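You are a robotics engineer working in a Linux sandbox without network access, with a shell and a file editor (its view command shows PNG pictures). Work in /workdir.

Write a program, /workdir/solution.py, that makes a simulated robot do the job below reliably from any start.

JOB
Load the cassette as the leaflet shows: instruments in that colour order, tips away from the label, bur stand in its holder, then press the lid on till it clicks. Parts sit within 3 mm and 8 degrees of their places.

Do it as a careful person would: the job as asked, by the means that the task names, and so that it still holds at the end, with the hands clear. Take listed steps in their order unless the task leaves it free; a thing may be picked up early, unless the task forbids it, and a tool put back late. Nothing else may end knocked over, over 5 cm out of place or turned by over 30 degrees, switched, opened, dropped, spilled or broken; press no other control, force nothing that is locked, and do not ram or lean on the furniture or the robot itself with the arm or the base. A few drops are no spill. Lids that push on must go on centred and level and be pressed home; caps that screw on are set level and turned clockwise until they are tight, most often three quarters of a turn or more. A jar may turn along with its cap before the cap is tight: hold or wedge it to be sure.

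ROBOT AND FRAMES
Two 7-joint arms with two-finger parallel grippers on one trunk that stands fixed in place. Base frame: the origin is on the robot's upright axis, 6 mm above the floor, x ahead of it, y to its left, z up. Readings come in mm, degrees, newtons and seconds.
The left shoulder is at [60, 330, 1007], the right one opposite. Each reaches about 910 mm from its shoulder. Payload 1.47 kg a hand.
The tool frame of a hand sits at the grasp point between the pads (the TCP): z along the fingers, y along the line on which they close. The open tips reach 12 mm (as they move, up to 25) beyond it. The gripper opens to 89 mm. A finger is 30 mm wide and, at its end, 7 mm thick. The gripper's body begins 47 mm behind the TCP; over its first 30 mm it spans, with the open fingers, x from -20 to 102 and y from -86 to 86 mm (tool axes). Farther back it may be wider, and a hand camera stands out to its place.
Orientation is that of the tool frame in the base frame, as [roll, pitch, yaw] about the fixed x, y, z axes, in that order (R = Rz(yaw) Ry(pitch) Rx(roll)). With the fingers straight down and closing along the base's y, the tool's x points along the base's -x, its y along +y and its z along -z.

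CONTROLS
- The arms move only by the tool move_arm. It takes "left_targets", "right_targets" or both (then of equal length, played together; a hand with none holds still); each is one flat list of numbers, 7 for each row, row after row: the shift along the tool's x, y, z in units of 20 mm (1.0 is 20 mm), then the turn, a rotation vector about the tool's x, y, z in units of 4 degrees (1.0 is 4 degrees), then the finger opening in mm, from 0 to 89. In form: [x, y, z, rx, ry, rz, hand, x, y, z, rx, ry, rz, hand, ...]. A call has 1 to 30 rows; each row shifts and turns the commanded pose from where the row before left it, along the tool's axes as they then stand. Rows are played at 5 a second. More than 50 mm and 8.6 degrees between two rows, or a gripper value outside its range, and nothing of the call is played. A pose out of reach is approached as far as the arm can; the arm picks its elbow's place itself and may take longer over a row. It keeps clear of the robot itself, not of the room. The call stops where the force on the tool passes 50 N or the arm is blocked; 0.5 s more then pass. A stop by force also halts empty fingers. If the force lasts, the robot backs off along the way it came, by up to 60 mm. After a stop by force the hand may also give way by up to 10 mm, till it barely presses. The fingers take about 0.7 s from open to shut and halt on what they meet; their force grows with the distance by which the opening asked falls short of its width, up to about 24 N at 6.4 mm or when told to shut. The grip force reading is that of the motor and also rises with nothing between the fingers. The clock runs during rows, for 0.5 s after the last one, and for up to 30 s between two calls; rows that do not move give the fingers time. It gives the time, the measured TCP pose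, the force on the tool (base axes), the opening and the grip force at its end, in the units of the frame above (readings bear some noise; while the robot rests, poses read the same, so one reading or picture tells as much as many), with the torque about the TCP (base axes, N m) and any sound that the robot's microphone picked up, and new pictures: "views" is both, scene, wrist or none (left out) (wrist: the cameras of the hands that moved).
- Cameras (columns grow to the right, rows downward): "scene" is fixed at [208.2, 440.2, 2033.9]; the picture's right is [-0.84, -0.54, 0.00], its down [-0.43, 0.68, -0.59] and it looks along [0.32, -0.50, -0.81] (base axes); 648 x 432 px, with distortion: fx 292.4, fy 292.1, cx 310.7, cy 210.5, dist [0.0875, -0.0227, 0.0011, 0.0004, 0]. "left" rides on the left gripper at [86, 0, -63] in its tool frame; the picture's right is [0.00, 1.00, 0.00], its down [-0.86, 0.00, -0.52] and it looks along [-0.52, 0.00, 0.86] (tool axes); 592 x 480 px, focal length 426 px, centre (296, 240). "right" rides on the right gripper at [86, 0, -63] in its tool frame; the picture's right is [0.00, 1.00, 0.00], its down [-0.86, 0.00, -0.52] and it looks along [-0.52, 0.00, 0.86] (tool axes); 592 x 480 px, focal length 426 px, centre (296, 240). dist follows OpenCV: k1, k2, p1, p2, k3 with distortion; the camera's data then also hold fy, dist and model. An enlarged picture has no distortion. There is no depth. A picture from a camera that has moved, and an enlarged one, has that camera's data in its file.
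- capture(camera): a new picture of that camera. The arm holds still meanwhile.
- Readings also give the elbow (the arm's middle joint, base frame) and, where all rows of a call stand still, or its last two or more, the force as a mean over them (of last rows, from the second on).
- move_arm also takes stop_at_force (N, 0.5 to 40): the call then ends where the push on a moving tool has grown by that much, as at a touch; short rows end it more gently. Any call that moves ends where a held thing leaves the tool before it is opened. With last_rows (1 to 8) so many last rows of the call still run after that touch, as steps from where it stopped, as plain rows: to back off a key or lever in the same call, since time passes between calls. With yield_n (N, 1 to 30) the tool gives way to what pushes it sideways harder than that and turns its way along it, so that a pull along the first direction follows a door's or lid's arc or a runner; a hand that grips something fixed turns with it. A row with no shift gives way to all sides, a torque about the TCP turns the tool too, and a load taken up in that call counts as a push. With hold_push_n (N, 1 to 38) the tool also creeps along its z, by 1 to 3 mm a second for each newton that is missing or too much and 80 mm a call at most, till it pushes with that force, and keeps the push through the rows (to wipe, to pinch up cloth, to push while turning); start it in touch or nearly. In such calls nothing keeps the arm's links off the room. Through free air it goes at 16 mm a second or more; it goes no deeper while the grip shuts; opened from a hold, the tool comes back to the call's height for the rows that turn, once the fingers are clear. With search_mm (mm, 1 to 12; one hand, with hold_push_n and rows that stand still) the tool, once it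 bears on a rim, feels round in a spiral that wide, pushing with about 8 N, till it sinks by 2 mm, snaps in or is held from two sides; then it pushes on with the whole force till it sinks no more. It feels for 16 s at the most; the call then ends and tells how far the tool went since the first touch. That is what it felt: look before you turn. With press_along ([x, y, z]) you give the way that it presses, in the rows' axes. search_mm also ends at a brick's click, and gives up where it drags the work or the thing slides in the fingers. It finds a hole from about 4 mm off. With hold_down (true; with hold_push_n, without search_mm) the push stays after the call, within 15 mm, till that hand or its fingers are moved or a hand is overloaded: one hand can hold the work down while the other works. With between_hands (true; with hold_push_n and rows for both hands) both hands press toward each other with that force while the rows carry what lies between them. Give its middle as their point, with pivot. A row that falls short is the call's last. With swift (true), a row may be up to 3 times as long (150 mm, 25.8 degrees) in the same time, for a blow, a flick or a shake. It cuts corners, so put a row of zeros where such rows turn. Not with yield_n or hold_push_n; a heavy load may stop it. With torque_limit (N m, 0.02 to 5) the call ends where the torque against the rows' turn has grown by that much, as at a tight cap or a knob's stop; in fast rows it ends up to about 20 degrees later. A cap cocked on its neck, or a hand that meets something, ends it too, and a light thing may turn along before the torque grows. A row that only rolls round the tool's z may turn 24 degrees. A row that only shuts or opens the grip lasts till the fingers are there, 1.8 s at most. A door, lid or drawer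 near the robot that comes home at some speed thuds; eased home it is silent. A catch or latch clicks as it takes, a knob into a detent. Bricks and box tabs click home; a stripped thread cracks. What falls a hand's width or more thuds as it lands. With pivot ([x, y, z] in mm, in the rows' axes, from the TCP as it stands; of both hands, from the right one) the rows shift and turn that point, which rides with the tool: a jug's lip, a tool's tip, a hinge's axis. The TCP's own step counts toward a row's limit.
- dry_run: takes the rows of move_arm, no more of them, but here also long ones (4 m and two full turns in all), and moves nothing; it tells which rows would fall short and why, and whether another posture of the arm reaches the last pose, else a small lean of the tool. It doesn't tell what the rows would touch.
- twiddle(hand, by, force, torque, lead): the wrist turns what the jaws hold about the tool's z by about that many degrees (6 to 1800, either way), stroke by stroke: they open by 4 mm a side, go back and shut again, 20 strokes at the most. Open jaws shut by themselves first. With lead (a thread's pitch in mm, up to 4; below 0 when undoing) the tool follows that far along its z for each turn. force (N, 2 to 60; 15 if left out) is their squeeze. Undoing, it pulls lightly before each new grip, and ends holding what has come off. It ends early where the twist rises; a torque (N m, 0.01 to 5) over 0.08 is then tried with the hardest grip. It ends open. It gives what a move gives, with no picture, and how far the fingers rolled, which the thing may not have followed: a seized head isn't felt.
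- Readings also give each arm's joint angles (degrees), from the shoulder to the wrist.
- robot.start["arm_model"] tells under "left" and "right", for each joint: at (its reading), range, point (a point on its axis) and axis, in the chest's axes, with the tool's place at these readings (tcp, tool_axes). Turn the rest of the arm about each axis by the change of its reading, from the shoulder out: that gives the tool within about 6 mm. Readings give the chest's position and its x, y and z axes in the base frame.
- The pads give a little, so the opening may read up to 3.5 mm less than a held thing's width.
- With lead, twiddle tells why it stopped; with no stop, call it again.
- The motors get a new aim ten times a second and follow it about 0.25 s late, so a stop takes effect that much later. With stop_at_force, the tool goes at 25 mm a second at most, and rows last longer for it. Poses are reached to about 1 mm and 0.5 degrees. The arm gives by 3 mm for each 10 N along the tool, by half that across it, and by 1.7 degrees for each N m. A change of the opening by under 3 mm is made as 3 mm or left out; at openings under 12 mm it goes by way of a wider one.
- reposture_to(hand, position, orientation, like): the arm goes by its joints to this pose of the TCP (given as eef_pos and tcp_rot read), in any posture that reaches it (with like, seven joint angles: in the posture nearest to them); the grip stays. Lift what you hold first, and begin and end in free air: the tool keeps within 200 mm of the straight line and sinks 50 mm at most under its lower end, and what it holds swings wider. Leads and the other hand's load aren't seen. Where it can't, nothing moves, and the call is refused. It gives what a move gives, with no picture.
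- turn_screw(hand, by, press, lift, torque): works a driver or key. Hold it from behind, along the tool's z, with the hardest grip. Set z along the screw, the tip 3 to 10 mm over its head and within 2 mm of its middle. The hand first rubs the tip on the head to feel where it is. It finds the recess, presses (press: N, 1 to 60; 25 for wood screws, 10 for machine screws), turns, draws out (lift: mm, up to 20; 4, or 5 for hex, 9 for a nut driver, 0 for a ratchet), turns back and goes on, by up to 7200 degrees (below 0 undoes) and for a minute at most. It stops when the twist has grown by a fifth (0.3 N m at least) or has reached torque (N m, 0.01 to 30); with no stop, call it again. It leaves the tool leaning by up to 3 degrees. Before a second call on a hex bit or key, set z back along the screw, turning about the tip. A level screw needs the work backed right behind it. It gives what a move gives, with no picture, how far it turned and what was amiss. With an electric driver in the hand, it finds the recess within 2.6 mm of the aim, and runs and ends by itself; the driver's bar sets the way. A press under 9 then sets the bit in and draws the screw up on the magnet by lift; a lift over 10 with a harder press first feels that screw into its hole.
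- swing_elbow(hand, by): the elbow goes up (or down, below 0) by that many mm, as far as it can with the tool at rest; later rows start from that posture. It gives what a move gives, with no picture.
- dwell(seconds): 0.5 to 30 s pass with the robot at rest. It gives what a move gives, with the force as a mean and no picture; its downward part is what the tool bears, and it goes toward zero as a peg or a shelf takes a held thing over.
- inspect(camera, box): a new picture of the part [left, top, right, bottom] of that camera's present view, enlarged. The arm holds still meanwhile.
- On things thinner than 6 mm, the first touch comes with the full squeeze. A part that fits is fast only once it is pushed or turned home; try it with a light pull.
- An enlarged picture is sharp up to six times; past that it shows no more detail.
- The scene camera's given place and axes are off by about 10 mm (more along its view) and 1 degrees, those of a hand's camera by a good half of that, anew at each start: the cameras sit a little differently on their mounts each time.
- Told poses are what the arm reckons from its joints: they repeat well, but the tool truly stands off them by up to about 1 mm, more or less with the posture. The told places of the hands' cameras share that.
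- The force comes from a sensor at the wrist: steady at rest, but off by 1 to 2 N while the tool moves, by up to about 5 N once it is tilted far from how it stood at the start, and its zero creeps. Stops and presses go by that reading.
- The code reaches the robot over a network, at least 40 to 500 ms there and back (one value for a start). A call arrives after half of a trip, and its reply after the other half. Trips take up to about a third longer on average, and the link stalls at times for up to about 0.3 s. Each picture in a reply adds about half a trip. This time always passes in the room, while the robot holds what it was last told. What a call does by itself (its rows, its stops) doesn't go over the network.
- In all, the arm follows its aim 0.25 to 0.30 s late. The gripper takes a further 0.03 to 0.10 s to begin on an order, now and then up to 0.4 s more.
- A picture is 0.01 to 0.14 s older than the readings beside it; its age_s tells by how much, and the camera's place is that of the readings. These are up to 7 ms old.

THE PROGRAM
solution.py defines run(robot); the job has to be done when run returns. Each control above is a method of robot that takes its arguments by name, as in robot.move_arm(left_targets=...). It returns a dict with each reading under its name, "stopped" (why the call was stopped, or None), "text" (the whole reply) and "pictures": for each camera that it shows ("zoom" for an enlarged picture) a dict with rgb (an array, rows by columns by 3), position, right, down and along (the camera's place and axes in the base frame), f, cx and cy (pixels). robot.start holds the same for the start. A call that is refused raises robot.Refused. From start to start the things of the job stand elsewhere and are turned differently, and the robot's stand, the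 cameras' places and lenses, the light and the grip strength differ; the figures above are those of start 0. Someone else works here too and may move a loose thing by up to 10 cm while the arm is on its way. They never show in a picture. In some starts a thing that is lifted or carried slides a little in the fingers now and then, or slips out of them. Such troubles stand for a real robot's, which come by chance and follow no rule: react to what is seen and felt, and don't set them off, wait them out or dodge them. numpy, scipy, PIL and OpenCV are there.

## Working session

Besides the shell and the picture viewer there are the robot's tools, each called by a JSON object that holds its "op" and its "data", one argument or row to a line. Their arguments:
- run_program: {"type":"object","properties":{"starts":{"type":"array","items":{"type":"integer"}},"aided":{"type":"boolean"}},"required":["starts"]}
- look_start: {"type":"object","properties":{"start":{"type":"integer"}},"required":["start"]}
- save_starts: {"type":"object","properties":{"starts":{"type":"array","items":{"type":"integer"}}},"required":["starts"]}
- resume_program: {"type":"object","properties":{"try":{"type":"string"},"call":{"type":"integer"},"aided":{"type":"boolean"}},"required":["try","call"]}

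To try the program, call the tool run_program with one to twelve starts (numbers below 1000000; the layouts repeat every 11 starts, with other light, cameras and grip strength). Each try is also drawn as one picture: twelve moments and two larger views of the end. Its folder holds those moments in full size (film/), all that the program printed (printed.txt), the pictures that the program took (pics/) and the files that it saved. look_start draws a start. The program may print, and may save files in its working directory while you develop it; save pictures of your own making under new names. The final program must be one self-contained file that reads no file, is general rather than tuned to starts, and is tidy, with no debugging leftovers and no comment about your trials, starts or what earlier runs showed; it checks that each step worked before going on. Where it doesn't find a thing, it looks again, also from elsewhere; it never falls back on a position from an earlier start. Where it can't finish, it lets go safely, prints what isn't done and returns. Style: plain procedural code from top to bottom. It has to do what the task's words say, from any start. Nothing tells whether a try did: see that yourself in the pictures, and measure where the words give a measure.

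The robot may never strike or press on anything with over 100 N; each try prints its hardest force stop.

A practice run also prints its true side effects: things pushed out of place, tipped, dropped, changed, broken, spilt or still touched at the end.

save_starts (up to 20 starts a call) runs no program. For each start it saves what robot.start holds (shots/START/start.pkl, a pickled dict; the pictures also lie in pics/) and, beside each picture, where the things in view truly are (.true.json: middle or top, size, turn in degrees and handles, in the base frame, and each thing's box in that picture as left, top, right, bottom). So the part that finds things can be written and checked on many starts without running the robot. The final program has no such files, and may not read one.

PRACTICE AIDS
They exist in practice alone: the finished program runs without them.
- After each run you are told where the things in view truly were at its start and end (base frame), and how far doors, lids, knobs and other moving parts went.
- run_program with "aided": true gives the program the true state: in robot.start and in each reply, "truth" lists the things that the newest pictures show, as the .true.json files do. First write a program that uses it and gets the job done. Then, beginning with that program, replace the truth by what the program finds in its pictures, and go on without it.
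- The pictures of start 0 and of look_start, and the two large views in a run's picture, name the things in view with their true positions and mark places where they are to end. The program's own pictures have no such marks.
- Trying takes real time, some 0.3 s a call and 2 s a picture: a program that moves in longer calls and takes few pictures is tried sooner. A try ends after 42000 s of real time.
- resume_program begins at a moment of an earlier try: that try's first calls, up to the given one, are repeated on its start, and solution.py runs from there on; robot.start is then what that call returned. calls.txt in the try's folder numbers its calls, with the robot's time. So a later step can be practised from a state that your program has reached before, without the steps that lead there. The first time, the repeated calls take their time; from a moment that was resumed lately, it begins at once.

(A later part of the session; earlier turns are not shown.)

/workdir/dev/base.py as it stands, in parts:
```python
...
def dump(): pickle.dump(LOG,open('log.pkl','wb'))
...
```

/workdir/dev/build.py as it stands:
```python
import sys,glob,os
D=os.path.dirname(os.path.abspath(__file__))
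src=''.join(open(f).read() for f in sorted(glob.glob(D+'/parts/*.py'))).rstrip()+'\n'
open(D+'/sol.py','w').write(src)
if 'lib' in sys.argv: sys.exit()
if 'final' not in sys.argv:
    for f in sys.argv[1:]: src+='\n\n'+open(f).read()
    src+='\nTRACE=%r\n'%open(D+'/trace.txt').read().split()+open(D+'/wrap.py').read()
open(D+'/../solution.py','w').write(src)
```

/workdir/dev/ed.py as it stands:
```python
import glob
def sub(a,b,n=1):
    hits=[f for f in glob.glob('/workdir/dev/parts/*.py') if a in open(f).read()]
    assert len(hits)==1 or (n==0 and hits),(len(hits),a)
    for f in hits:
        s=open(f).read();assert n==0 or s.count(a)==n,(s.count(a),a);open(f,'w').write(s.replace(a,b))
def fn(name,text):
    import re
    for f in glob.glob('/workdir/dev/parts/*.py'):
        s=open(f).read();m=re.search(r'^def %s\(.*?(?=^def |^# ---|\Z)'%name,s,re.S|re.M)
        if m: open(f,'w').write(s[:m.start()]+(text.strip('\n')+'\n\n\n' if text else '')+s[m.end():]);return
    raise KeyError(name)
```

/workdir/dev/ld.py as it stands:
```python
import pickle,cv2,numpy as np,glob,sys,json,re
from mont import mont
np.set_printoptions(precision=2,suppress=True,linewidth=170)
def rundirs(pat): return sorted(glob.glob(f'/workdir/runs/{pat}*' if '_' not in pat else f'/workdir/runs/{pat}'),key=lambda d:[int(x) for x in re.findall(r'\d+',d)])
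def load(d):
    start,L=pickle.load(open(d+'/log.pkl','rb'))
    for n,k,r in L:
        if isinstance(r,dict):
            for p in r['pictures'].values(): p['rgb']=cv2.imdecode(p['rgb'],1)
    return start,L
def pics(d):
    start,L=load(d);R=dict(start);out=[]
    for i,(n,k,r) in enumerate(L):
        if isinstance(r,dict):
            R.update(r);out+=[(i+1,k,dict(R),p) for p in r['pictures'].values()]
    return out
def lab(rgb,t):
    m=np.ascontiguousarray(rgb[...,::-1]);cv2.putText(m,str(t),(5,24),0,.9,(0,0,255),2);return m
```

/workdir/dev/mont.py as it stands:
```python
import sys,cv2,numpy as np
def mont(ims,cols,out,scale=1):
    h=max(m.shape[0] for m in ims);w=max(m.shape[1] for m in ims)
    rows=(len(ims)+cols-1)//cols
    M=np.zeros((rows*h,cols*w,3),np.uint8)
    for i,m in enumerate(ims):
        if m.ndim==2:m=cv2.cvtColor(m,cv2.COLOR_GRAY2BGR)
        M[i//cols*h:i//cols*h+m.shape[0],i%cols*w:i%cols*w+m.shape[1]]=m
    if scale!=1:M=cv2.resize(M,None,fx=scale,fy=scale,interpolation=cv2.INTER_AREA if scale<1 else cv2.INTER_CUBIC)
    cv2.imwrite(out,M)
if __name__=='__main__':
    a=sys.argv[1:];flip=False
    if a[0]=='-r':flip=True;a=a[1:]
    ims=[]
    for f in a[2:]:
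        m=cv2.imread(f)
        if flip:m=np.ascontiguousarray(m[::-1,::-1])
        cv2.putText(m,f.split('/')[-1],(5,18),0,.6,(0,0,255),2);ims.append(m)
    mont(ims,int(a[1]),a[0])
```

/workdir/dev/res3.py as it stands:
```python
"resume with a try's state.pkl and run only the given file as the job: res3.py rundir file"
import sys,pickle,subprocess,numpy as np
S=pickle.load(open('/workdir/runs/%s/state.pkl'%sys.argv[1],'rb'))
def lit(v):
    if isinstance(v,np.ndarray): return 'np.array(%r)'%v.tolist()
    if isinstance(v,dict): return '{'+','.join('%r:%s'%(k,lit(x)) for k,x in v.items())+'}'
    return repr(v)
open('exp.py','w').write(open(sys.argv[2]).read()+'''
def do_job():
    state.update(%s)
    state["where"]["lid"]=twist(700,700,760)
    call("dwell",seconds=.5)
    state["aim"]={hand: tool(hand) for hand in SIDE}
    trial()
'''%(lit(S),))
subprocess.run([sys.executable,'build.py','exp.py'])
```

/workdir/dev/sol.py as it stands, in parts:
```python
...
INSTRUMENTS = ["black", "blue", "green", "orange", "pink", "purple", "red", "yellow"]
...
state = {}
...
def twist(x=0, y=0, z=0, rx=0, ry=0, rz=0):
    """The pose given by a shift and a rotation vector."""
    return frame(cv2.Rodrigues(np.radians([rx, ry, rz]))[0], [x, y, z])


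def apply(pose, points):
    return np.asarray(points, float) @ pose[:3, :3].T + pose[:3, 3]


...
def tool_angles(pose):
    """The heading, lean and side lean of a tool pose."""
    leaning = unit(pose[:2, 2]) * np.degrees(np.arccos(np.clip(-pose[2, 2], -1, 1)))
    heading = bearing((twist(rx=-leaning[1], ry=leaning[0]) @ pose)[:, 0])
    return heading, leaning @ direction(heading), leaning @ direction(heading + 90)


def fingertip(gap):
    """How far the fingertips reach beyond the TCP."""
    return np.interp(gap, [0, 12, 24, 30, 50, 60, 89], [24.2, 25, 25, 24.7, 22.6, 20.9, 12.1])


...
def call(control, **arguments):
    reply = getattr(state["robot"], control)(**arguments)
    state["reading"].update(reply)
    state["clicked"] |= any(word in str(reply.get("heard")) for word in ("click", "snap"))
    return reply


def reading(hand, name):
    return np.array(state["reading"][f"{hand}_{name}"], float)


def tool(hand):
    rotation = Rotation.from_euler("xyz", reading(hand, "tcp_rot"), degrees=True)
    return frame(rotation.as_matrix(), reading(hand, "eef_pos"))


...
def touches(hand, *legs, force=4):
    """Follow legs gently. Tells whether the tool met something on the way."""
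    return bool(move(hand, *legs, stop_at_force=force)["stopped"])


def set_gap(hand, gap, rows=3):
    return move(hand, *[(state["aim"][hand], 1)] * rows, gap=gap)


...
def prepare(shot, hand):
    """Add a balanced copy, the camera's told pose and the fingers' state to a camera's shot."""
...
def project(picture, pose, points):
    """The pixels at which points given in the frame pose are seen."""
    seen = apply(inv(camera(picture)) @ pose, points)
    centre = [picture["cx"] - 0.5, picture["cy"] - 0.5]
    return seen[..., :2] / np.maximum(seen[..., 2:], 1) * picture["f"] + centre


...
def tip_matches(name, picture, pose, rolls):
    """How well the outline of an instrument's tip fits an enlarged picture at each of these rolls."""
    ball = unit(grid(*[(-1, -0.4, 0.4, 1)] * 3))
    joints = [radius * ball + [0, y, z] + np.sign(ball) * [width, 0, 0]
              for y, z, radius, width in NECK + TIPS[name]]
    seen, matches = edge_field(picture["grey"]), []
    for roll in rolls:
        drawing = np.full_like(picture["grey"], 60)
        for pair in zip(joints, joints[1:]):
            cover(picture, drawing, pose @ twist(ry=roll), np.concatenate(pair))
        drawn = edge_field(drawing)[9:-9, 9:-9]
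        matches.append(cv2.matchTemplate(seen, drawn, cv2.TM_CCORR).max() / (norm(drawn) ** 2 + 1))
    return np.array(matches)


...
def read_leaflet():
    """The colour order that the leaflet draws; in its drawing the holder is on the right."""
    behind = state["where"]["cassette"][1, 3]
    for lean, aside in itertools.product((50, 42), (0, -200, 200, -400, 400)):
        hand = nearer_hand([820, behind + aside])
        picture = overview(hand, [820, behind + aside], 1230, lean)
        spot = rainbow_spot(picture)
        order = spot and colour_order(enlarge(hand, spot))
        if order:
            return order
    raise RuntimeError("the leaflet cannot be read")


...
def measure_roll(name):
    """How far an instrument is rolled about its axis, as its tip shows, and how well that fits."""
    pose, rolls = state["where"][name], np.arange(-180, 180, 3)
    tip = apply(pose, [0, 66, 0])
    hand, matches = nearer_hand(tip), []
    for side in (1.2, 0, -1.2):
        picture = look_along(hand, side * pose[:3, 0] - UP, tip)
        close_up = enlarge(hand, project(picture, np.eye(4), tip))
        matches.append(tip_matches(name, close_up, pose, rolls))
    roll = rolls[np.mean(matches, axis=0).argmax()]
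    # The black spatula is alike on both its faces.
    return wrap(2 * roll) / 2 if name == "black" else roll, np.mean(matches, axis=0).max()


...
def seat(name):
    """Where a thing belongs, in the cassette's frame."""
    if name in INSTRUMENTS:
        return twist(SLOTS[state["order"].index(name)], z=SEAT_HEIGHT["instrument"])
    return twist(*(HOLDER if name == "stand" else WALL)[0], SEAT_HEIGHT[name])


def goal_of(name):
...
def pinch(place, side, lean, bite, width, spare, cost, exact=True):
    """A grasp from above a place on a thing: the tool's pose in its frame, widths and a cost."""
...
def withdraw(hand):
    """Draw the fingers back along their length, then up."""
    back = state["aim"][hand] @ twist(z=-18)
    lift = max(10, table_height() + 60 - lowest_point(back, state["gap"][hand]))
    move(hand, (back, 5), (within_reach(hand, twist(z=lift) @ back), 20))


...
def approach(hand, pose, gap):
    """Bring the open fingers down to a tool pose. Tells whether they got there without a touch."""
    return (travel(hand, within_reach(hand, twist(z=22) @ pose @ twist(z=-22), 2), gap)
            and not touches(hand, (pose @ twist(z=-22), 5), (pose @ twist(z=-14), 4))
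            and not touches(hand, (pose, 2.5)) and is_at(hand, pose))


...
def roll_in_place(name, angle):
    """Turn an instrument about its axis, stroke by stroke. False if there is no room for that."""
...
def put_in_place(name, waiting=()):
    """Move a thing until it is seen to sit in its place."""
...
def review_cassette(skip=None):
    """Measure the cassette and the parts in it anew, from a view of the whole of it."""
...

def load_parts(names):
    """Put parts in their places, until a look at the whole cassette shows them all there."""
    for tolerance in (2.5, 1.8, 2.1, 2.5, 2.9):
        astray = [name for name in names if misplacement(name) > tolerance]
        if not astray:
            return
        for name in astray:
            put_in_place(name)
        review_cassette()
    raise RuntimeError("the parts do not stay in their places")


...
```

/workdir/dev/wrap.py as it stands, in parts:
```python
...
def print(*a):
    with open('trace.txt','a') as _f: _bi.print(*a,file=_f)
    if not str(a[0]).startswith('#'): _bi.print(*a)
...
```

View /tmp/a.png

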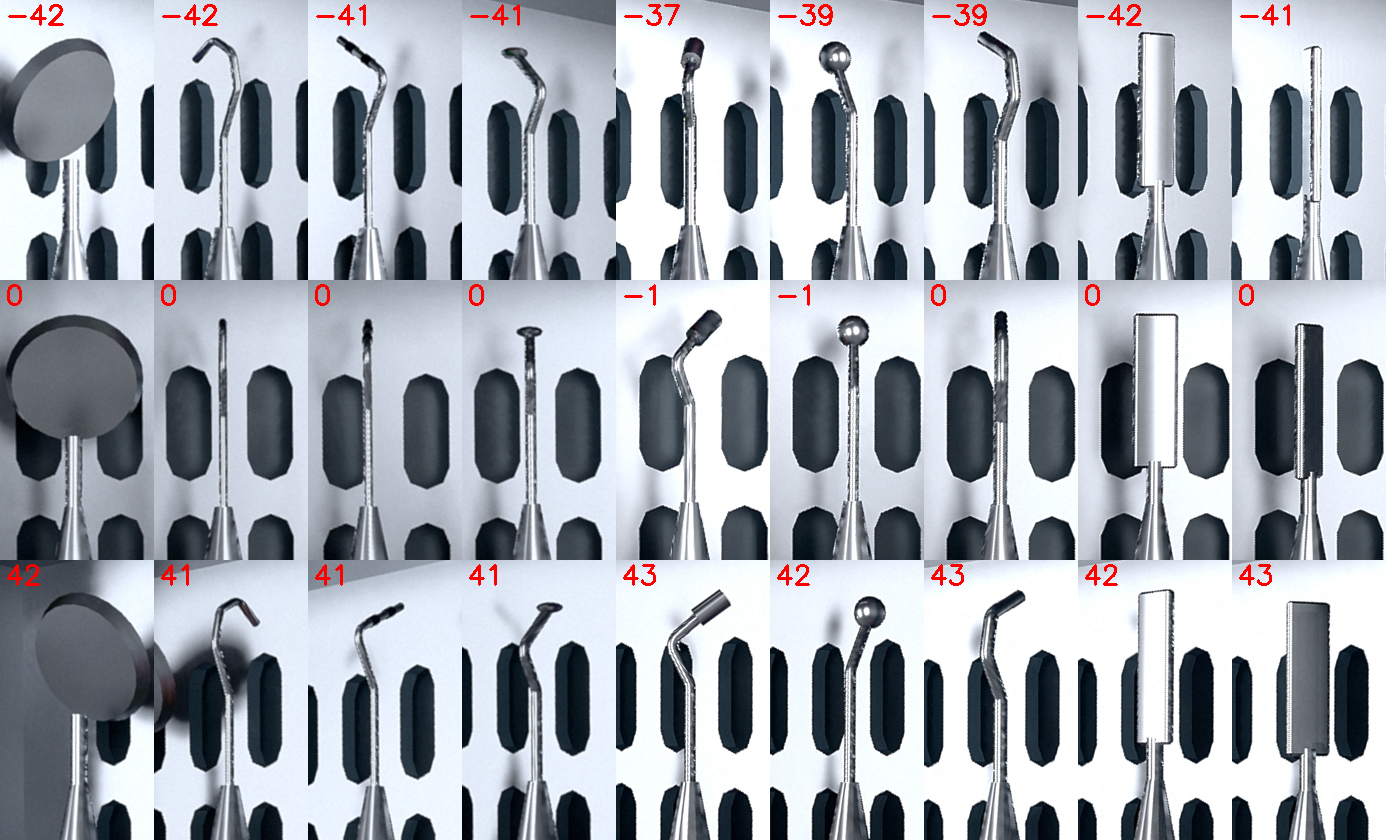

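```bash
cd /workdir/dev && cat > /tmp/e.py <<'E'
import sys;sys.path.insert(0,'/workdir/dev')
from ed import *
fn('enlarge','''
def enlarge(picture, pixel, factor):
    """A new, enlarged picture of the surroundings of a pixel in the picture just taken."""
    size = np.array(picture["grey"].shape[::-1])
    corner = np.clip(pixel - size / factor / 2, 0, size - size / factor)
    box = np.r_[corner, corner + size / factor].round().astype(int).tolist()
    reply = call("inspect", camera=picture["hand"], box=box)
    return prepare(reply["pictures"]["zoom"], picture["hand"])
''')
sub('enlarge(hand, spot)','enlarge(picture, spot, 3)')
sub('enlarge(hand, project(picture, np.eye(4), tip))','enlarge(picture, project(picture, np.eye(4), tip), 4.5)')
sub('[0, 66, 0]','[0, 68, 0]')
sub('[9:-9, 9:-9]','[14:-14, 14:-14]')
sub('''            put_in_place(name)
        review_cassette()''','''            if name in INSTRUMENTS:
                load_instrument(name)
            else:
                put_in_place(name)
        review_cassette()''')
sub('''def load_parts(''','''def load_instrument(name):
    """Put an instrument in its place and, if it has rolled, turn its tip down again."""
    for _ in range(4):
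        put_in_place(name)
        roll, fit = measure_roll(name)
        if fit > 0.5 and abs(roll) < 7:
            return
        if fit > 0.5 and not roll_in_place(name, -roll):
            break
    print(f"The {name} instrument may lie rolled about its axis.")


def load_parts(''')
E
python3 /tmp/e.py && cat > x_known.py <<'E'
_li=load_instrument;_done=set();_rng=np.random.default_rng()
def load_instrument(name):
    if name not in _done:
        _done.add(name);put_in_place(name);measure_roll(name)
        a=float(_rng.integers(-180,180));print('#%d KNOWN'%len(_LOG),name,a,roll_in_place(name,a))
    _li(name)
_tmx=tip_matches;_TM=[]
def tip_matches(name,picture,pose,rolls):
    _TM.append((len(_LOG),name,pose));_pk.dump(_TM,open('tips.pkl','wb'))
    return _tmx(name,picture,pose,rolls)
E
python3 build.py x_known.py
```

```text
(no output)
```

{"op": "run_program", "data": {
  "starts": [41,79,78,22],
  "aided": true
}}

```text
start 41: the program ran to its end; ended at 3061 s after 1582 calls; force stops 0; side effects: none; picture: runs/034_start41/film.png
truly, at the start (base frame, mm): open instrument cassette middle [687.0, 14.0, 753.0], turned -26.0 degrees; blue mouth mirror middle [701.0, -274.0, 756.0], turned 175.0 degrees; yellow dental probe middle [609.0, -266.0, 756.0], turned -5.0 degrees; green gum probe middle [763.0, -280.0, 756.0], turned 175.0 degrees; orange spoon excavator middle [547.0, -259.0, 756.0], turned 175.0 degrees; red filling plugger middle [639.0, -270.0, 756.0], turned -5.0 degrees; purple ball burnisher middle [732.0, -279.0, 756.0], turned -5.0 degrees; pink hand scaler middle [578.0, -263.0, 756.0], turned 175.0 degrees; black cement spatula middle [670.0, -271.0, 756.0], turned 175.0 degrees; gold bur stand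 middle [808.0, -312.0, 753.0], turned 176.0 degrees; cassette lid middle [752.0, 301.0, 755.0], turned -11.0 degrees; white instrument board middle [679.0, -272.0, 747.0], turned -95.0 degrees
truly, at the end (base frame, mm): open instrument cassette middle [691.0, 13.0, 753.0], turned -27.0 degrees; blue mouth mirror middle [595.0, 62.0, 755.0], turned -27.0 degrees; yellow dental probe middle [617.0, 49.0, 755.0], turned -27.0 degrees; green gum probe middle [640.0, 40.0, 755.0], turned -27.0 degrees; orange spoon excavator middle [661.0, 27.0, 755.0], turned -28.0 degrees; red filling plugger middle [684.0, 14.0, 756.0], turned -27.0 degrees; purple ball burnisher middle [706.0, 4.0, 755.0], turned -27.0 degrees; pink hand scaler middle [729.0, -5.0, 756.0], turned -27.0 degrees; black cement spatula middle [751.0, -17.0, 756.0], turned -26.0 degrees; gold bur stand middle [784.0, -34.0, 756.0], turned 153.0 degrees; cassette lid middle [691.0, 13.0, 776.0], turned -27.0 degrees; white instrument board middle [679.0, -272.0, 747.0], turned -95.0 degrees; teal t-shirt middle [890.0, 690.0, 739.0], its own corners (two of the hem, then the upper outer ends) [[621.0, 522.0, 738.0], [640.0, 886.0, 739.0], [1031.0, 958.0, 739.0], [1003.0, 409.0, 739.0]], the middle of its top edge [1114.0, 678.0, 738.0], 100% lying open; blue lid board middle [752.0, 301.0, 741.0], turned -101.0 degrees
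The yellow instrument may lie rolled about its axis.
The red instrument may lie rolled about its axis.
The pink instrument may lie rolled about its axis.
The black instrument may lie rolled about its axis.
The yellow instrument may lie rolled about its axis.
The red instrument may lie rolled about its axis.
The cassette is loaded and its lid has clicked home.
END t 3060.5 calls 1582 cpu 267

start 79: the program ran to its end; ended at 1882 s after 1065 calls; force stops 0; side effects: none; picture: runs/034_start79/film.png
truly, at the start (base frame, mm): open instrument cassette middle [689.0, 23.0, 763.0], turned -95.0 degrees; blue mouth mirror middle [729.0, -255.0, 765.0], turned -180.0 degrees; yellow dental probe middle [636.0, -255.0, 765.0], turned 0.0 degrees; green gum probe middle [791.0, -255.0, 765.0], turned -180.0 degrees; orange spoon excavator middle [574.0, -254.0, 766.0], turned -180.0 degrees; red filling plugger middle [667.0, -257.0, 766.0], turned 0.0 degrees; purple ball burnisher middle [760.0, -257.0, 766.0], turned 0.0 degrees; pink hand scaler middle [605.0, -255.0, 766.0], turned -180.0 degrees; black cement spatula middle [698.0, -255.0, 766.0], turned -180.0 degrees; gold bur stand middle [835.0, -255.0, 762.0], turned 0.0 degrees; cassette lid middle [691.0, 328.0, 765.0], turned 16.0 degrees; white instrument board middle [707.0, -255.0, 756.0], turned -90.0 degrees; blue lid board middle [691.0, 328.0, 751.0], turned -74.0 degrees
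truly, at the end (base frame, mm): open instrument cassette middle [689.0, 24.0, 763.0], turned -95.0 degrees; blue mouth mirror middle [699.0, 132.0, 764.0], turned -95.0 degrees; yellow dental probe middle [697.0, 107.0, 764.0], turned -95.0 degrees; green gum probe middle [694.0, 82.0, 764.0], turned -95.0 degrees; orange spoon excavator middle [690.0, 57.0, 765.0], turned -95.0 degrees; red filling plugger middle [688.0, 33.0, 765.0], turned -95.0 degrees; purple ball burnisher middle [685.0, 8.0, 765.0], turned -95.0 degrees; pink hand scaler middle [687.0, -17.0, 765.0], turned -94.0 degrees; black cement spatula middle [683.0, -42.0, 765.0], turned -95.0 degrees; gold bur stand middle [680.0, -79.0, 765.0], turned 85.0 degrees; cassette lid middle [689.0, 24.0, 785.0], turned -95.0 degrees; teal t-shirt middle [785.0, 742.0, 748.0], its own corners (two of the hem, then the upper outer ends) [[543.0, 536.0, 747.0], [509.0, 900.0, 748.0], [886.0, 1027.0, 749.0], [937.0, 481.0, 749.0]], the middle of its top edge [1008.0, 763.0, 747.0], 100% lying open; blue lid board middle [691.0, 328.0, 751.0], turned -74.0 degrees; white instrument board middle [707.0, -255.0, 756.0], turned -90.0 degrees
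The cassette is loaded and its lid has clicked home.
END t 1882.1 calls 1065 cpu 118

start 78: the program ran to its end; ended at 2894 s after 1538 calls; force stops 0; side effects: none; picture: runs/034_start78/film.png
truly, at the start (base frame, mm): open instrument cassette middle [704.0, 165.0, 752.0], turned 176.0 degrees; blue mouth mirror middle [726.0, -119.0, 754.0], turned 179.0 degrees; yellow dental probe middle [633.0, -117.0, 754.0], turned -1.0 degrees; green gum probe middle [788.0, -120.0, 754.0], turned 179.0 degrees; orange spoon excavator middle [571.0, -115.0, 755.0], turned 179.0 degrees; red filling plugger middle [664.0, -119.0, 755.0], turned -1.0 degrees; purple ball burnisher middle [757.0, -121.0, 755.0], turned -1.0 degrees; pink hand scaler middle [602.0, -116.0, 755.0], turned 179.0 degrees; black cement spatula middle [695.0, -118.0, 755.0], turned 179.0 degrees; gold bur stand middle [826.0, -54.0, 751.0], turned -171.0 degrees; cassette lid middle [649.0, 430.0, 754.0], turned -5.0 degrees; blue lid board middle [649.0, 430.0, 740.0], turned -95.0 degrees
truly, at the end (base frame, mm): open instrument cassette middle [712.0, 164.0, 752.0], turned 176.0 degrees; blue mouth mirror middle [819.0, 157.0, 753.0], turned 176.0 degrees; yellow dental probe middle [794.0, 159.0, 753.0], turned 176.0 degrees; green gum probe middle [770.0, 161.0, 753.0], turned 176.0 degrees; orange spoon excavator middle [744.0, 162.0, 754.0], turned 176.0 degrees; red filling plugger middle [720.0, 166.0, 754.0], turned 176.0 degrees; purple ball burnisher middle [694.0, 167.0, 754.0], turned 176.0 degrees; pink hand scaler middle [670.0, 167.0, 754.0], turned 176.0 degrees; black cement spatula middle [646.0, 169.0, 754.0], turned -4.0 degrees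; gold bur stand middle [609.0, 171.0, 754.0], turned 177.0 degrees; cassette lid middle [712.0, 164.0, 774.0], turned -4.0 degrees; blue lid board middle [649.0, 430.0, 740.0], turned -95.0 degrees; teal t-shirt middle [721.0, 834.0, 737.0], its own corners (two of the hem, then the upper outer ends) [[493.0, 613.0, 737.0], [436.0, 973.0, 738.0], [804.0, 1125.0, 738.0], [889.0, 583.0, 738.0]], the middle of its top edge [942.0, 869.0, 737.0], 100% lying open
The cassette is loaded and its lid has clicked home.
END t 2893.5 calls 1538 cpu 156

start 22: the program ran to its end; ended at 2062 s after 990 calls; force stops 0; side effects: none; picture: runs/034_start22/film.png
truly, at the start (base frame, mm): open instrument cassette middle [686.0, 114.0, 766.0], turned 8.0 degrees; blue mouth mirror middle [707.0, -199.0, 768.0], turned -178.0 degrees; yellow dental probe middle [614.0, -203.0, 768.0], turned 2.0 degrees; green gum probe middle [769.0, -197.0, 768.0], turned -178.0 degrees; orange spoon excavator middle [552.0, -205.0, 769.0], turned -178.0 degrees; red filling plugger middle [645.0, -204.0, 769.0], turned 2.0 degrees; purple ball burnisher middle [738.0, -200.0, 769.0], turned 2.0 degrees; pink hand scaler middle [583.0, -205.0, 769.0], turned -178.0 degrees; black cement spatula middle [676.0, -201.0, 769.0], turned -178.0 degrees; gold bur stand middle [909.0, -173.0, 761.0], turned 30.0 degrees; cassette lid middle [661.0, 386.0, 768.0], turned 4.0 degrees; white instrument board middle [685.0, -200.0, 759.0], turned -88.0 degrees; blue lid board middle [661.0, 386.0, 754.0], turned -86.0 degrees
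truly, at the end (base frame, mm): open instrument cassette middle [704.0, 167.0, 766.0], turned 9.0 degrees; blue mouth mirror middle [598.0, 151.0, 767.0], turned 9.0 degrees; yellow dental probe middle [623.0, 153.0, 767.0], turned 9.0 degrees; green gum probe middle [647.0, 158.0, 767.0], turned 9.0 degrees; orange spoon excavator middle [672.0, 161.0, 768.0], turned 9.0 degrees; red filling plugger middle [697.0, 163.0, 768.0], turned 9.0 degrees; purple ball burnisher middle [721.0, 169.0, 768.0], turned 9.0 degrees; pink hand scaler middle [746.0, 173.0, 768.0], turned 9.0 degrees; black cement spatula middle [770.0, 177.0, 768.0], turned 8.0 degrees; gold bur stand middle [807.0, 183.0, 768.0], turned -171.0 degrees; cassette lid middle [704.0, 167.0, 788.0], turned 9.0 degrees; blue lid board middle [661.0, 386.0, 754.0], turned -86.0 degrees; teal t-shirt middle [778.0, 804.0, 751.0], its own corners (two of the hem, then the upper outer ends) [[533.0, 602.0, 751.0], [504.0, 965.0, 752.0], [883.0, 1088.0, 752.0], [926.0, 540.0, 752.0]], the middle of its top edge [1001.0, 822.0, 750.0], 100% lying open
The yellow instrument may lie rolled about its axis.
The cassette is loaded and its lid has clicked home.
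END t 2061.9 calls 990 cpu 155
```

```bash
cd /workdir/dev && cat > rl.py <<'E'
import sys,re
from ld import rundirs
for d in rundirs(sys.argv[1]):
    print('\n==',d[-11:],end='');last=None
    for l in open(d+'/trace.txt'):
        w=l.split()
        if len(w)<3: continue
        if w[1] in('measure_roll','KNOWN','transfer'):
            if w[2]!=last: print('\n',w[0],w[2],end=': ');last=w[2]
            print({'measure_roll':lambda:'%d(%s)'%(float(w[4].strip('(,')),w[5].strip(')')[1:]),'KNOWN':lambda:'K'+w[3],'transfer':lambda:'T' if w[5]=='True' else 'F'}[w[1]](),end=' ')
        elif w[1]=='roll_in_place' and w[4]=='False': print('noroom',end=' ')
        elif 'left the tool' in l: print('DROP',end=' ')
E
python3 rl.py 034
```

```text
== 034_start22
 #54 blue: T 12(.60) K27.0 3(.57) 
 #113 yellow: T T 0(.68) K-55.0 T -39(.67) -42(.68) T -42(.71) T -42(.72) 
 #371 green: T T 0(.72) K79.0 T 0(.72) 
 #487 orange: T -3(.72) K-132.0 T -3(.73) 
 #606 red: T T 0(.70) K98.0 T 0(.70) 
 #730 purple: T T -3(.78) noroom K-144.0 -3(.73) 
 #794 pink: T T 0(.88) noroom K-83.0 0(.86) 
 #877 black: T T -6(.80) noroom K18.0 0(.78) 
 #941 stand: T T 
 #979 lid: T 
== 034_start41
 #61 blue: T 9(.62) K-48.0 -45(.59) 0(.63) 
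 #143 yellow: T 0(.69) K-149.0 -162(.72) T -72(.71) T -87(.69) T -54(.69) 
 #434 green: T 3(.73) K4.0 0(.74) 
 #486 orange: T 3(.73) K-71.0 T 0(.72) 
 #581 red: T 3(.74) K148.0 T 168(.68) -117(.70) T -96(.72) T -114(.71) 
 #904 purple: T 0(.81) K69.0 T 15(.74) 3(.76) 
 #1013 pink: T 0(.80) K-20.0 T -99(.78) -66(.77) -81(.81) T -123(.77) 
 #1300 black: T -9(.89) K36.0 -9(.91) 15(.87) -9(.87) -21(.87) 
 #1446 yellow: -45(.75) T -42(.69) noroom 
 #1512 red: T -45(.66) noroom 
 #1553 stand: T 
 #1572 lid: T 
== 034_start78
 #65 blue: T 30(.61) K-154.0 T 135(.65) T -60(.56) -6(.67) 
 #281 yellow: T T 0(.74) K165.0 45(.73) -15(.72) 0(.75) 
 #433 green: T T 21(.71) K-99.0 T -87(.66) T -27(.71) 0(.74) 
 #615 orange: T 0(.74) K51.0 48(.71) -12(.68) 0(.74) 
 #724 red: T T 0(.69) K96.0 T 90(.70) T -60(.65) -12(.68) T 0(.72) 
 #950 purple: T T 3(.70) K-133.0 -147(.68) -45(.73) 6(.75) 
 #1122 pink: T 33(.66) K-133.0 -135(.72) T -42(.70) T 0(.77) DROP 
 #1295 black: F T 48(.76) K89.0 T -72(.71) T 21(.70) -48(.75) -3(.69) 
 #1508 stand: T 
 #1527 lid: T 
== 034_start79
 #60 blue: T -3(.62) K-118.0 T -177(.67) T 0(.66) 
 #200 yellow: T 0(.82) K117.0 T 75(.82) -45(.84) 0(.79) 
 #354 green: T 0(.83) K-56.0 -60(.86) T -45(.80) -36(.82) 0(.86) 
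 #525 orange: T 0(.84) K-10.0 -12(.82) 0(.80) 
 #599 red: T 0(.83) K54.0 T 15(.82) 0(.88) 
 #700 purple: T T -3(.89) K170.0 153(.86) 24(.93) -3(.86) 
 #879 pink: T 0(.95) K56.0 24(.91) -12(.96) 3(.98) 
 #983 black: T -6(.97) K1.0 -3(.95) 
 #1035 stand: T 
 #1054 lid: T 
```

```bash
cd /workdir/dev && cat > lg.py <<'E'
from tl import *
d=rundirs(sys.argv[1])[0];st,L=pickle.load(open(d+'/log.pkl','rb'))
for a in sys.argv[2:]:
  lo,hi=map(int,a.split('-'))
  for i in range(lo,hi+1):
    n,k,r=L[i-1]
    if n!='move_arm': continue
    h='left' if 'left_targets' in k else 'right';state['reading']=r;T=tool(h);g=float(reading(h,'finger_gap'))
    print(i,h[0],len(k[h+'_targets'])//7,k[h+'_targets'][-1],'tip',apply(T,[0,0,fingertip(12)]).round(1),np.round(tool_angles(T)),g,reading(h,'ft_force'),(r['stopped'] or '')[15:50])
E
grep -n "KNOWN\|measure_roll" ../runs/034_start22/trace.txt | sed -n 10,16p | cut -c1-80; python3 lg.py 034_start22 383-405; grep -n "KNOWN\|measure_roll" ../runs/034_start79/trace.txt | grep green | cut -c1-80; python3 lg.py 034_start79 440-462
```

```text
166:#407 measure_roll green -> (0, 0.72)  [1.7s]
168:#407 KNOWN green 79.0 True
184:#471 measure_roll green -> (0, 0.72)  [1.7s]
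199:#501 measure_roll orange -> (-3, 0.72)  [1.8s]
201:#501 KNOWN orange -132.0 True
217:#590 measure_roll orange -> (-3, 0.73)  [1.8s]
244:#641 measure_roll red -> (0, 0.70)  [1.7s]
383 l 7 17.5 tip [ 611.9 -204.5  778.3] [-89.  11.  10.] 17.7 [-0.1 -0.8  0.7] 
384 l 6 17.5 tip [ 614.4 -208.4  767.8] [-89.  12.  10.] 17.7 [ 0.  -0.6  0.9] 
385 l 4 0.0 tip [ 614.  -208.6  767.3] [-89.  12.  10.] 12.7 [ 0.2 -0.7  0.8] 
386 l 7 0.0 tip [ 613.9 -208.   799.4] [-89.  12.  10.] 12.7 [ 0.3 -0.6  0.4] 
387 l 30 0.0 tip [684.3 152.1 799.4] [91. 12. 10.] 12.7 [-0.3 -0.5  0.2] 
388 l 2 0.0 tip [686.6 163.7 799.5] [97. 12. 10.] 12.7 [-0.6 -0.8  0.1] 
390 l 6 0.0 tip [685.6 164.3 775. ] [97. 12. 10.] 12.7 [ 0.  -0.8  0.4] 
391 l 13 0.0 tip [686.8 164.2 766.3] [97. 12. 10.] 12.5 [-0.3 -0.5  0.8] 13 (left hand): the force on the to
392 l 4 16.5 tip [686.8 164.2 766.3] [97. 12. 10.] 16.4 [-0.1 -0.6  0.6] 
393 l 6 16.5 tip [682.2 162.8 813.3] [97. 12. 10.] 16.4 [-0.4 -0.8  0.2] 
394 l 3 89.0 tip [635.  125.7 830.1] [98.  8.  3.] 88.4 [-0.3 -0.7  0.3] 
396 l 3 89.0 tip [694.2 134.3 828.4] [97.  9.  3.] 88.4 [-0.3  0.   0.4] 
398 l 30 89.0 tip [655.2 222.8 835.2] [-80.   6.  22.] 88.4 [ 0.  -1.   0.8] 
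399 l 6 89.0 tip [646.4 233.  836.4] [-110.    6.   25.] 88.4 [ 0.5 -0.7  1.1] 
402 l 22 89.0 tip [651.6 222.1 838.1] [11. 30. -0.] 88.4 [ 0.  -0.7  1.1] 
405 l 10 89.0 tip [702.4 254.4 833.3] [ -9.  -6. -25.] 88.4 [ 0.4 -0.5  0.5] 
140:#368 measure_roll green -> (0, 0.83)  [1.7s]
142:#368 KNOWN green -56.0 True
147:#400 measure_roll green -> (-60, 0.86)  [1.8s]
164:#447 measure_roll green -> (-45, 0.80)  [1.8s]
170:#479 measure_roll green -> (-36, 0.82)  [1.8s]
176:#509 measure_roll green -> (0, 0.86)  [1.7s]
442 l 10 89.0 tip [742.2  56.6 836.2] [40. 30. -0.] 88.8 [-0.1  0.7  0.1] 
445 l 20 89.0 tip [745.2  42.1 830.1] [-60.  -6.  25.] 88.8 [ 0.   0.4 -0.1] 
448 l 11 17.5 tip [694.2  78.9 803.9] [-6. -0. 10.] 17.6 [ 0.2 -0.1  0.4] 
449 l 8 17.5 tip [694.5  79.9 773. ] [-6. -0. 10.] 17.6 [ 0.3 -0.1  0.5] 
450 l 6 17.5 tip [694.7  83.  759.3] [-6. -0. 10.] 17.6 [0.2 0.  0.7] 
451 l 4 0.0 tip [694.7  82.8 759.5] [-5. -0. 10.] 12.8 [ 0.2 -0.3  1. ] 
452 l 6 0.0 tip [694.7  82.8 760.4] [-6.  0. 21.] 12.4 [0.5 0.3 0.2] 
453 l 4 17.5 tip [694.9  82.8 760.3] [-6.  0. 21.] 17.2 [ 0.7 -0.3  0.2] 
454 l 6 17.5 tip [695.1  82.3 760.3] [-6.  0. 10.] 17.2 [0.2 0.2 0.2] 
455 l 4 0.0 tip [695.2  82.5 760. ] [-6.  0. 10.] 12.4 [0.3 0.1 0.5] 
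456 l 6 0.0 tip [694.9  83.1 760.7] [-6. -0. 21.] 12.4 [0.5 0.  0.2] 
457 l 4 17.5 tip [695.   83.2 760.6] [-6. -0. 21.] 17.2 [ 0.6 -0.2  0.2] 
458 l 6 17.5 tip [694.8  82.5 759.2] [-6.  0. 10.] 17.2 [ 0.3 -0.1  0.3] 
459 l 4 0.0 tip [695.3  82.7 759.7] [-6.  0. 10.] 12.4 [0.2 0.  0.7] 
460 l 6 0.0 tip [694.4  83.  760.4] [-5.  0. 21.] 12.4 [ 0.8 -0.3  0.2] 
461 l 4 17.5 tip [694.2  83.1 760.4] [-6. -0. 21.] 17.2 [ 0.7 -0.3  0.2] 
462 l 6 17.5 tip [695.6  82.6 759.9] [-6.  0. 10.] 17.2 [0.3 0.3 0.6] 
```

```bash
cd /workdir/dev && python3 lg.py 034_start22 408-420;echo;python3 lg.py 034_start79 369-376;echo; python3 lg.py 034_start79 480-487; echo; sed -n 168,184p ../runs/034_start22/trace.txt | grep -v track | cut -c1-170; grep -B22 "#1122 \|#1136 " ../runs/034_start78/trace.txt | grep "plan\|transfer" | tail -2| cut -c1-170; python3 lg.py 034_start78 1110-1122
```

```text
408 l 20 17.5 tip [688.6 160.1 808.5] [97. -0.  5.] 17.2 [-0.3 -0.8  0.3] 
409 l 7 17.5 tip [688.4 159.9 778.7] [98.  0.  5.] 17.2 [-0.1 -0.7  0.6] 
410 l 6 17.5 tip [687.2 159.8 764. ] [98.  0.  5.] 17.2 [-0.2 -0.7  0.8] 
411 l 4 0.0 tip [687.3 159.8 764.2] [98.  0.  5.] 12.5 [ 0.  -0.7  0.9] 
412 l 6 0.0 tip [686.1 159.1 764.6] [98. -0. 15.] 12.5 [-0.4 -0.5  0.5] 
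413 l 4 17.5 tip [686.3 159.2 764.6] [98. -0. 15.] 17.2 [-0.3 -0.3  0.6] 
414 l 6 17.5 tip [686.9 161.2 764.4] [98.  0.  5.] 17.2 [-0.1 -0.3  0.5] 
415 l 4 0.0 tip [687.  160.4 764.4] [98.  0.  5.] 12.5 [ 0.  -0.5  0.5] 
416 l 6 0.0 tip [686.8 159.2 764.4] [98. -0. 15.] 12.0 [-0.5 -0.3  2. ] 
417 l 4 17.5 tip [686.6 159.3 764. ] [98. -0. 15.] 17.2 [-0.1 -0.9  0.3] 
418 l 6 17.5 tip [686.6 160.4 764.4] [98. -0.  5.] 17.2 [-0.2 -0.8  0.3] 
419 l 4 0.0 tip [686.5 160.  764.1] [98. -0.  5.] 12.5 [-0.2 -0.6  0.4] 
420 l 6 0.0 tip [686.9 158.9 765.1] [98. -0. 15.] 12.5 [ 0.  -0.8  0.4] 

369 l 11 17.5 tip [694.7  73.7 802.9] [-7.  5. 25.] 18.0 [ 0.9 -0.1  0. ] 
370 l 8 17.5 tip [695.   76.7 774.3] [-6.  6. 25.] 18.0 [ 0.9 -0.2  0. ] 
371 l 6 17.5 tip [697.2  83.  761.4] [-6.  5. 25.] 18.0 [0.9 0.  0.1] 
372 l 4 0.0 tip [697.2  83.2 761.4] [-6.  5. 25.] 12.8 [ 0.8 -0.2  0.5] 
373 l 6 0.0 tip [697.   82.9 761.7] [-6.  6. 11.] 12.8 [ 1.  -0.3  2.2] 
374 l 4 17.5 tip [696.8  82.9 760.8] [-6.  6. 11.] 17.6 [0.4 0.3 0.4] 
375 l 6 17.5 tip [697.1  83.  762. ] [-7.  6. 25.] 17.6 [1.  0.1 0.2] 
376 l 4 0.0 tip [697.   83.3 761.8] [-7.  6. 25.] 12.8 [0.8 0.2 0.2] 

480 l 19 89.0 tip [561.6 579.7 954.9] [30.  0. -0.] 88.8 [0.2 0.1 1. ] 
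481 r 19 17.5 tip [693.2  78.3 802. ] [-6. -0. 15.] 17.6 [0.3 0.5 0.5] 
482 r 7 17.5 tip [694.5  79.9 774.4] [-5. -0. 15.] 17.6 [0.4 1.  1.2] 
483 r 6 17.5 tip [695.5  83.1 759.9] [-5.  0. 15.] 17.6 [0.6 0.9 0.8] 
484 r 4 0.0 tip [695.7  83.1 759.9] [-6.  0. 15.] 12.0 [0.4 0.6 1.1] 
485 r 6 0.0 tip [694.9  84.7 760.6] [-6.  0. 27.] 12.0 [0.8 0.7 0.9] 
486 r 4 17.5 tip [695.   84.6 760.7] [-6.  0. 27.] 18.0 [0.7 0.9 0.9] 
487 r 6 17.5 tip [695.2  81.2 759.5] [-6.  0. 15.] 18.0 [0.6 1.  0.9] 

#407 KNOWN green 79.0 True
#442 plan green -> (left, {pose:<5.5 0.4 20.7 174.0 -15.0 -90.0>, width:12, gap:17.50, exact:True, cost:1.78}, <687.3 159.1 767.3 0.0 0.0 7.8>)  [0.1s]
#446 examine green left -> True <687.6 157.2 767.3 0.0 0.0 7.8> [0.7s]
#446 misplacement green -> 1.62  [0.0s]
#446 plan green -> (left, {pose:<5.5 0.4 20.7 174.0 -15.0 -90.0>, width:12, gap:17.50, exact:True, cost:1.78}, <687.4 158.8 767.3 0.0 0.0 7.8>)  [0.1s]
#451  pick_up green left -> <5.7 -0.4 21.2 173.9 -15.0 -90.0>  [0.0s]
#455 t=941 move_arm STOP stopped in row 14 (left hand): the force on the tool changed HEARD None
#455   lower green left -> True  [0.0s]
#455  deliver green left -> True  [0.1s]
#457 transfer green left -> True  [0.1s]
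#457 misplacement green -> 0.34  [0.0s]
#461 examine green left -> True <687.3 159.2 767.4 0.0 0.0 7.8> [0.7s]
#461 misplacement green -> 0.37  [0.0s]
#471 measure_roll green -> (0, 0.72)  [1.7s]
#1111 plan pink -> (left, {pose:<5.2 -0.0 19.3 180.0 -15.0 -90.0>, width:12, gap:17.50, exact:True, cost:0.85}, <668.4 167.3 754.5 0.0 0.0 176.1>)  [0.1s]
#1122 transfer pink left -> True  [0.1s]
1110 l 3 89.0 tip [586.5 -99.3 812.6] [-91.  -0.  15.] 88.8 [ 0.1  0.1 -0.1] 
1112 l 2 17.5 tip [ 598.7 -116.3  794.3] [-91.  -0.  15.] 17.6 [ 0.3  0.  -0.2] 
1113 l 7 17.5 tip [ 600.5 -116.7  764.5] [-91.  -0.  15.] 17.6 [-0.4 -0.3 -0.4] 
1114 l 6 17.5 tip [ 605.5 -116.3  750.1] [-91.  -0.  15.] 17.6 [ 0.   0.1 -0.2] 
1115 l 4 0.0 tip [ 605.  -117.   750.4] [-91.  -0.  15.] 12.8 [ 0.1  0.  -0.2] 
1116 l 8 0.0 tip [ 604.6 -117.3  783.1] [-91.  -0.  15.] 12.8 [ 0.1 -0.1 -0.9] 
1117 l 20 0.0 tip [670.8 166.8 783.2] [-94.   0.  15.] 12.8 [-0.1 -0.2 -0.5] 
1119 l 7 0.0 tip [670.3 166.  758.3] [-94.   0.  15.] 12.8 [ 0.2  0.  -0.3] 
1120 l 14 0.0 tip [670.4 166.9 752.1] [-94.   0.  15.] 12.8 [ 0.1 -0.1 -0.4] 11 (left hand): the force on the to
1121 l 4 16.5 tip [670.4 166.8 752.1] [-94.   0.  15.] 16.3 [ 0.1 -0.1 -0.2] 
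1122 l 6 16.5 tip [666.  167.1 799.6] [-94.   0.  15.] 16.3 [-0.2  0.3 -0.6] 
```

```bash
cd /workdir/dev && python3 ev.py 034; grep "examine yellow" ../runs/031_start93/trace.txt | cut -c1-60; cat > x_roll2.py <<'E'
def one(name,a,b,bite,spare=5.5,along=0):
    P=state["where"][name];hand="right"
    g=pinch(twist(y=along,rz=90),0,0,bite,12,spare,0)
    arc=[(P@twist(ry=p)@g["pose"],4) for p in np.linspace(a,b,8)]
    ok=approach(hand,arc[0][0],g["gap"]);t=None;w=None
    if ok:
        set_gap(hand,0,rows=4);w=float(reading(hand,'finger_gap'))
        if a!=b: t=touches(hand,*arc,force=12)
        set_gap(hand,g["gap"],rows=4)
    withdraw(hand)
    print(a,b,bite,spare,ok,w,t,'->',int(measure_roll(name)[0]))
def trial():
    for n in state["order"][2:]+["stand"]: state["where"][n]=twist(700,700,760)
    print(measure_roll("yellow"))
    for a in ((0,0,5),(10,10,5),(15,15,5),(20,20,5),(25,25,3),(0,0,5),(0,10,5),(0,10,5),(0,15,5),(0,20,5),(0,25,3),(0,30,3),(0,0,5),(25,0,3),(15,0,5),(10,0,5),(0,0,5)):
        one("yellow",*a)
E
python3 res3.py 031_start93 x_roll2.py
```

```text
034_start22 blu(0.8,-0.3,-1;1,0) yel(0.8,-1.5,-1;1,0) gre(0.3,-0.0,-1;1,0) ora(0.5,0.3,0;1,0) red(0.5,-0.9,0;1,0) pur(0.1,1.5,0;1,0) pin(0.4,0.3,0;1,0) bla(-0.2,0.7,0;-0,0) sta(0.2,0.7,-0;1,0) lid(0.0,-0.0,0;1,0) #986snap | END t 2061.9 calls 990 cpu 155
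034_start41 blu(0.2,0.9,0;-0,0) yel(0.7,-0.4,0;-0,0) gre(0.3,1.8,0;-0,0) ora(-0.1,0.6,0;-1,0) red(1.3,-0.2,1;-0,0) pur(0.4,0.7,0;-0,0) pin(0.0,1.4,1;-0,0) bla(0.1,0.5,1;1,0) sta(0.2,-0.4,0;-0,0) lid(-0.0,0.0,1;-0,0) #1578snap | END t 3060.5 calls 1582 cpu 267
034_start78 blu(0.8,0.1,-1;-0,0) yel(0.8,0.2,-1;-0,0) gre(-0.1,-0.2,-1;-0,0) ora(0.9,1.4,0;-0,0) red(0.1,-0.5,0;-0,0) pur(1.2,0.2,0;-0,0) pin(0.1,0.2,0;-0,0) bla(-0.8,-0.2,0;180,0)!! sta(-0.8,-0.4,-0;1,0) lid(0.0,0.0,0;-0,0) #1295DROP #1534snap | END t 2893.5 calls 1538 cpu 156
034_start79 blu(-0.5,-0.1,-1;0,0) yel(-0.4,0.7,-1;0,0) gre(-0.2,0.1,-1;0,0) ora(0.1,-0.6,0;0,0) red(-0.9,0.2,0;0,0) pur(-0.7,-0.5,0;0,0) pin(-1.0,2.3,0;1,0)!! bla(-0.7,0.7,0;0,0) sta(-0.6,0.7,-0;0,0) lid(0.0,0.0,0;0,0) #1061snap | END t 1882.1 calls 1065 cpu 118
#68 examine yellow right -> True <610.1 -310.5 766.1 0.0 -0.
#83 examine yellow right -> True <707.2 80.0 766.0 0.0 0.0 -
```

{"op": "resume_program", "data": {
  "try": "031_start93",
  "call": 83
}}

```text
start 93: the program ran to its end; ended at 830 s after 280 calls; force stops 0; side effects: none; picture: runs/035_start93/film.png
truly, at the start (base frame, mm): open instrument cassette middle [688.0, 0.0, 763.0], turned -103.0 degrees; blue mouth mirror middle [703.0, -309.0, 765.0], turned -179.0 degrees; yellow dental probe middle [610.0, -311.0, 765.0], turned 1.0 degrees; green gum probe middle [765.0, -308.0, 765.0], turned -179.0 degrees; orange spoon excavator middle [548.0, -311.0, 766.0], turned -179.0 degrees; red filling plugger middle [641.0, -312.0, 766.0], turned 1.0 degrees; purple ball burnisher middle [734.0, -310.0, 766.0], turned 1.0 degrees; pink hand scaler middle [579.0, -311.0, 766.0], turned -179.0 degrees; black cement spatula middle [672.0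, -309.0, 766.0], turned -179.0 degrees; gold bur stand middle [809.0, -307.0, 762.0], turned 1.0 degrees; cassette lid middle [721.0, 324.0, 765.0], turned -17.0 degrees; white instrument board middle [681.0, -309.0, 756.0], turned -89.0 degrees
truly, at the end (base frame, mm): open instrument cassette middle [687.0, -2.0, 763.0], turned -103.0 degrees; blue mouth mirror middle [712.0, 103.0, 764.0], turned -104.0 degrees; yellow dental probe middle [698.0, 80.0, 765.0], turned 156.0 degrees; green gum probe middle [765.0, -308.0, 765.0], turned -179.0 degrees; orange spoon excavator middle [548.0, -311.0, 766.0], turned -179.0 degrees; red filling plugger middle [641.0, -312.0, 766.0], turned 1.0 degrees; purple ball burnisher middle [734.0, -310.0, 766.0], turned 1.0 degrees; pink hand scaler middle [579.0, -311.0, 766.0], turned -179.0 degrees; black cement spatula middle [672.0, -309.0, 766.0], turned -179.0 degrees; gold bur stand middle [809.0, -307.0, 762.0], turned 1.0 degrees; cassette lid middle [721.0, 324.0, 765.0], turned -17.0 degrees; white instrument board middle [681.0, -309.0, 756.0], turned -89.0 degrees; blue lid board middle [721.0, 324.0, 751.0], turned -107.0 degrees; teal t-shirt middle [861.0, 717.0, 748.0], its own corners (two of the hem, then the upper outer ends) [[599.0, 539.0, 747.0], [605.0, 904.0, 748.0], [993.0, 990.0, 748.0], [984.0, 441.0, 748.0]], the middle of its top edge [1085.0, 713.0, 747.0], 100% lying open
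(np.int64(0), np.float32(0.8130071))
0 0 5 5.5 False None None -> 0
10 10 5 5.5 False None None -> 0
15 15 5 5.5 True 12.7 None -> 0
20 20 5 5.5 True 12.7 None -> 0
25 25 3 5.5 True 12.7 None -> 0
0 0 5 5.5 False None None -> 0
0 10 5 5.5 False None None -> 0
0 10 5 5.5 False None None -> 0
0 15 5 5.5 False None None -> 0
0 20 5 5.5 False None None -> 0
0 25 3 5.5 False None None -> 0
0 30 3 5.5 False None None -> 0
0 0 5 5.5 False None None -> 0
25 0 3 5.5 True 12.7 False -> -12
15 0 5 5.5 True 12.7 False -> -42
10 0 5 5.5 False None None -> -36
0 0 5 5.5 False None None -> -39
The cassette is loaded and its lid has clicked home.
END t 829.5 calls 280 cpu 38
```

```bash
cd /workdir/dev && python3 lg.py 035_start93 11-14 | cut -c1-120; python3 -c "
import pickle;s,L=pickle.load(open('../runs/035_start93/log.pkl','rb'));print(L[12][2]['text'][:260])"; sed -i 's/hand="right"/hand="left"/; s/rz=90),0,0,bite/rz=90),0,8,bite/; s/np.linspace(a,b,8)/np.linspace(-a,-b,8)/' x_roll2.py;  python3 res3.py 031_start93 x_roll2.py
```

```text
12 l 22 89.0 tip [559.6 579.1 956.4] [30.  0. -0.] 88.8 [-0.3 -0.4  0.1] 
13 r 18 17.5 tip [667.3  54.8 805.7] [-14.  -0.   0.] 17.6 [-0.2  0.   0.1] 
14 r 14 17.5 tip [670.5  55.6 785.5] [-14.  -0.  -0.] 17.6 [ 0.1 -0.3  0. ] 
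t: 211.5
left_eef_pos: [559.2, 579.6, 981.6]
left_tcp_rot: [180.0, -0.2, 30.0]
left_ft_force: [-0.2, -0.5, 0.2]
left_moment: [0.09, -0.03, 0.0]
left_finger_gap: 88.8
left_gripper_force: 0.0
left_joint angles: [-24.7, 16.4, -2.2, 93.7, 0.7, 69.7, 3.0]
left_elbo
```

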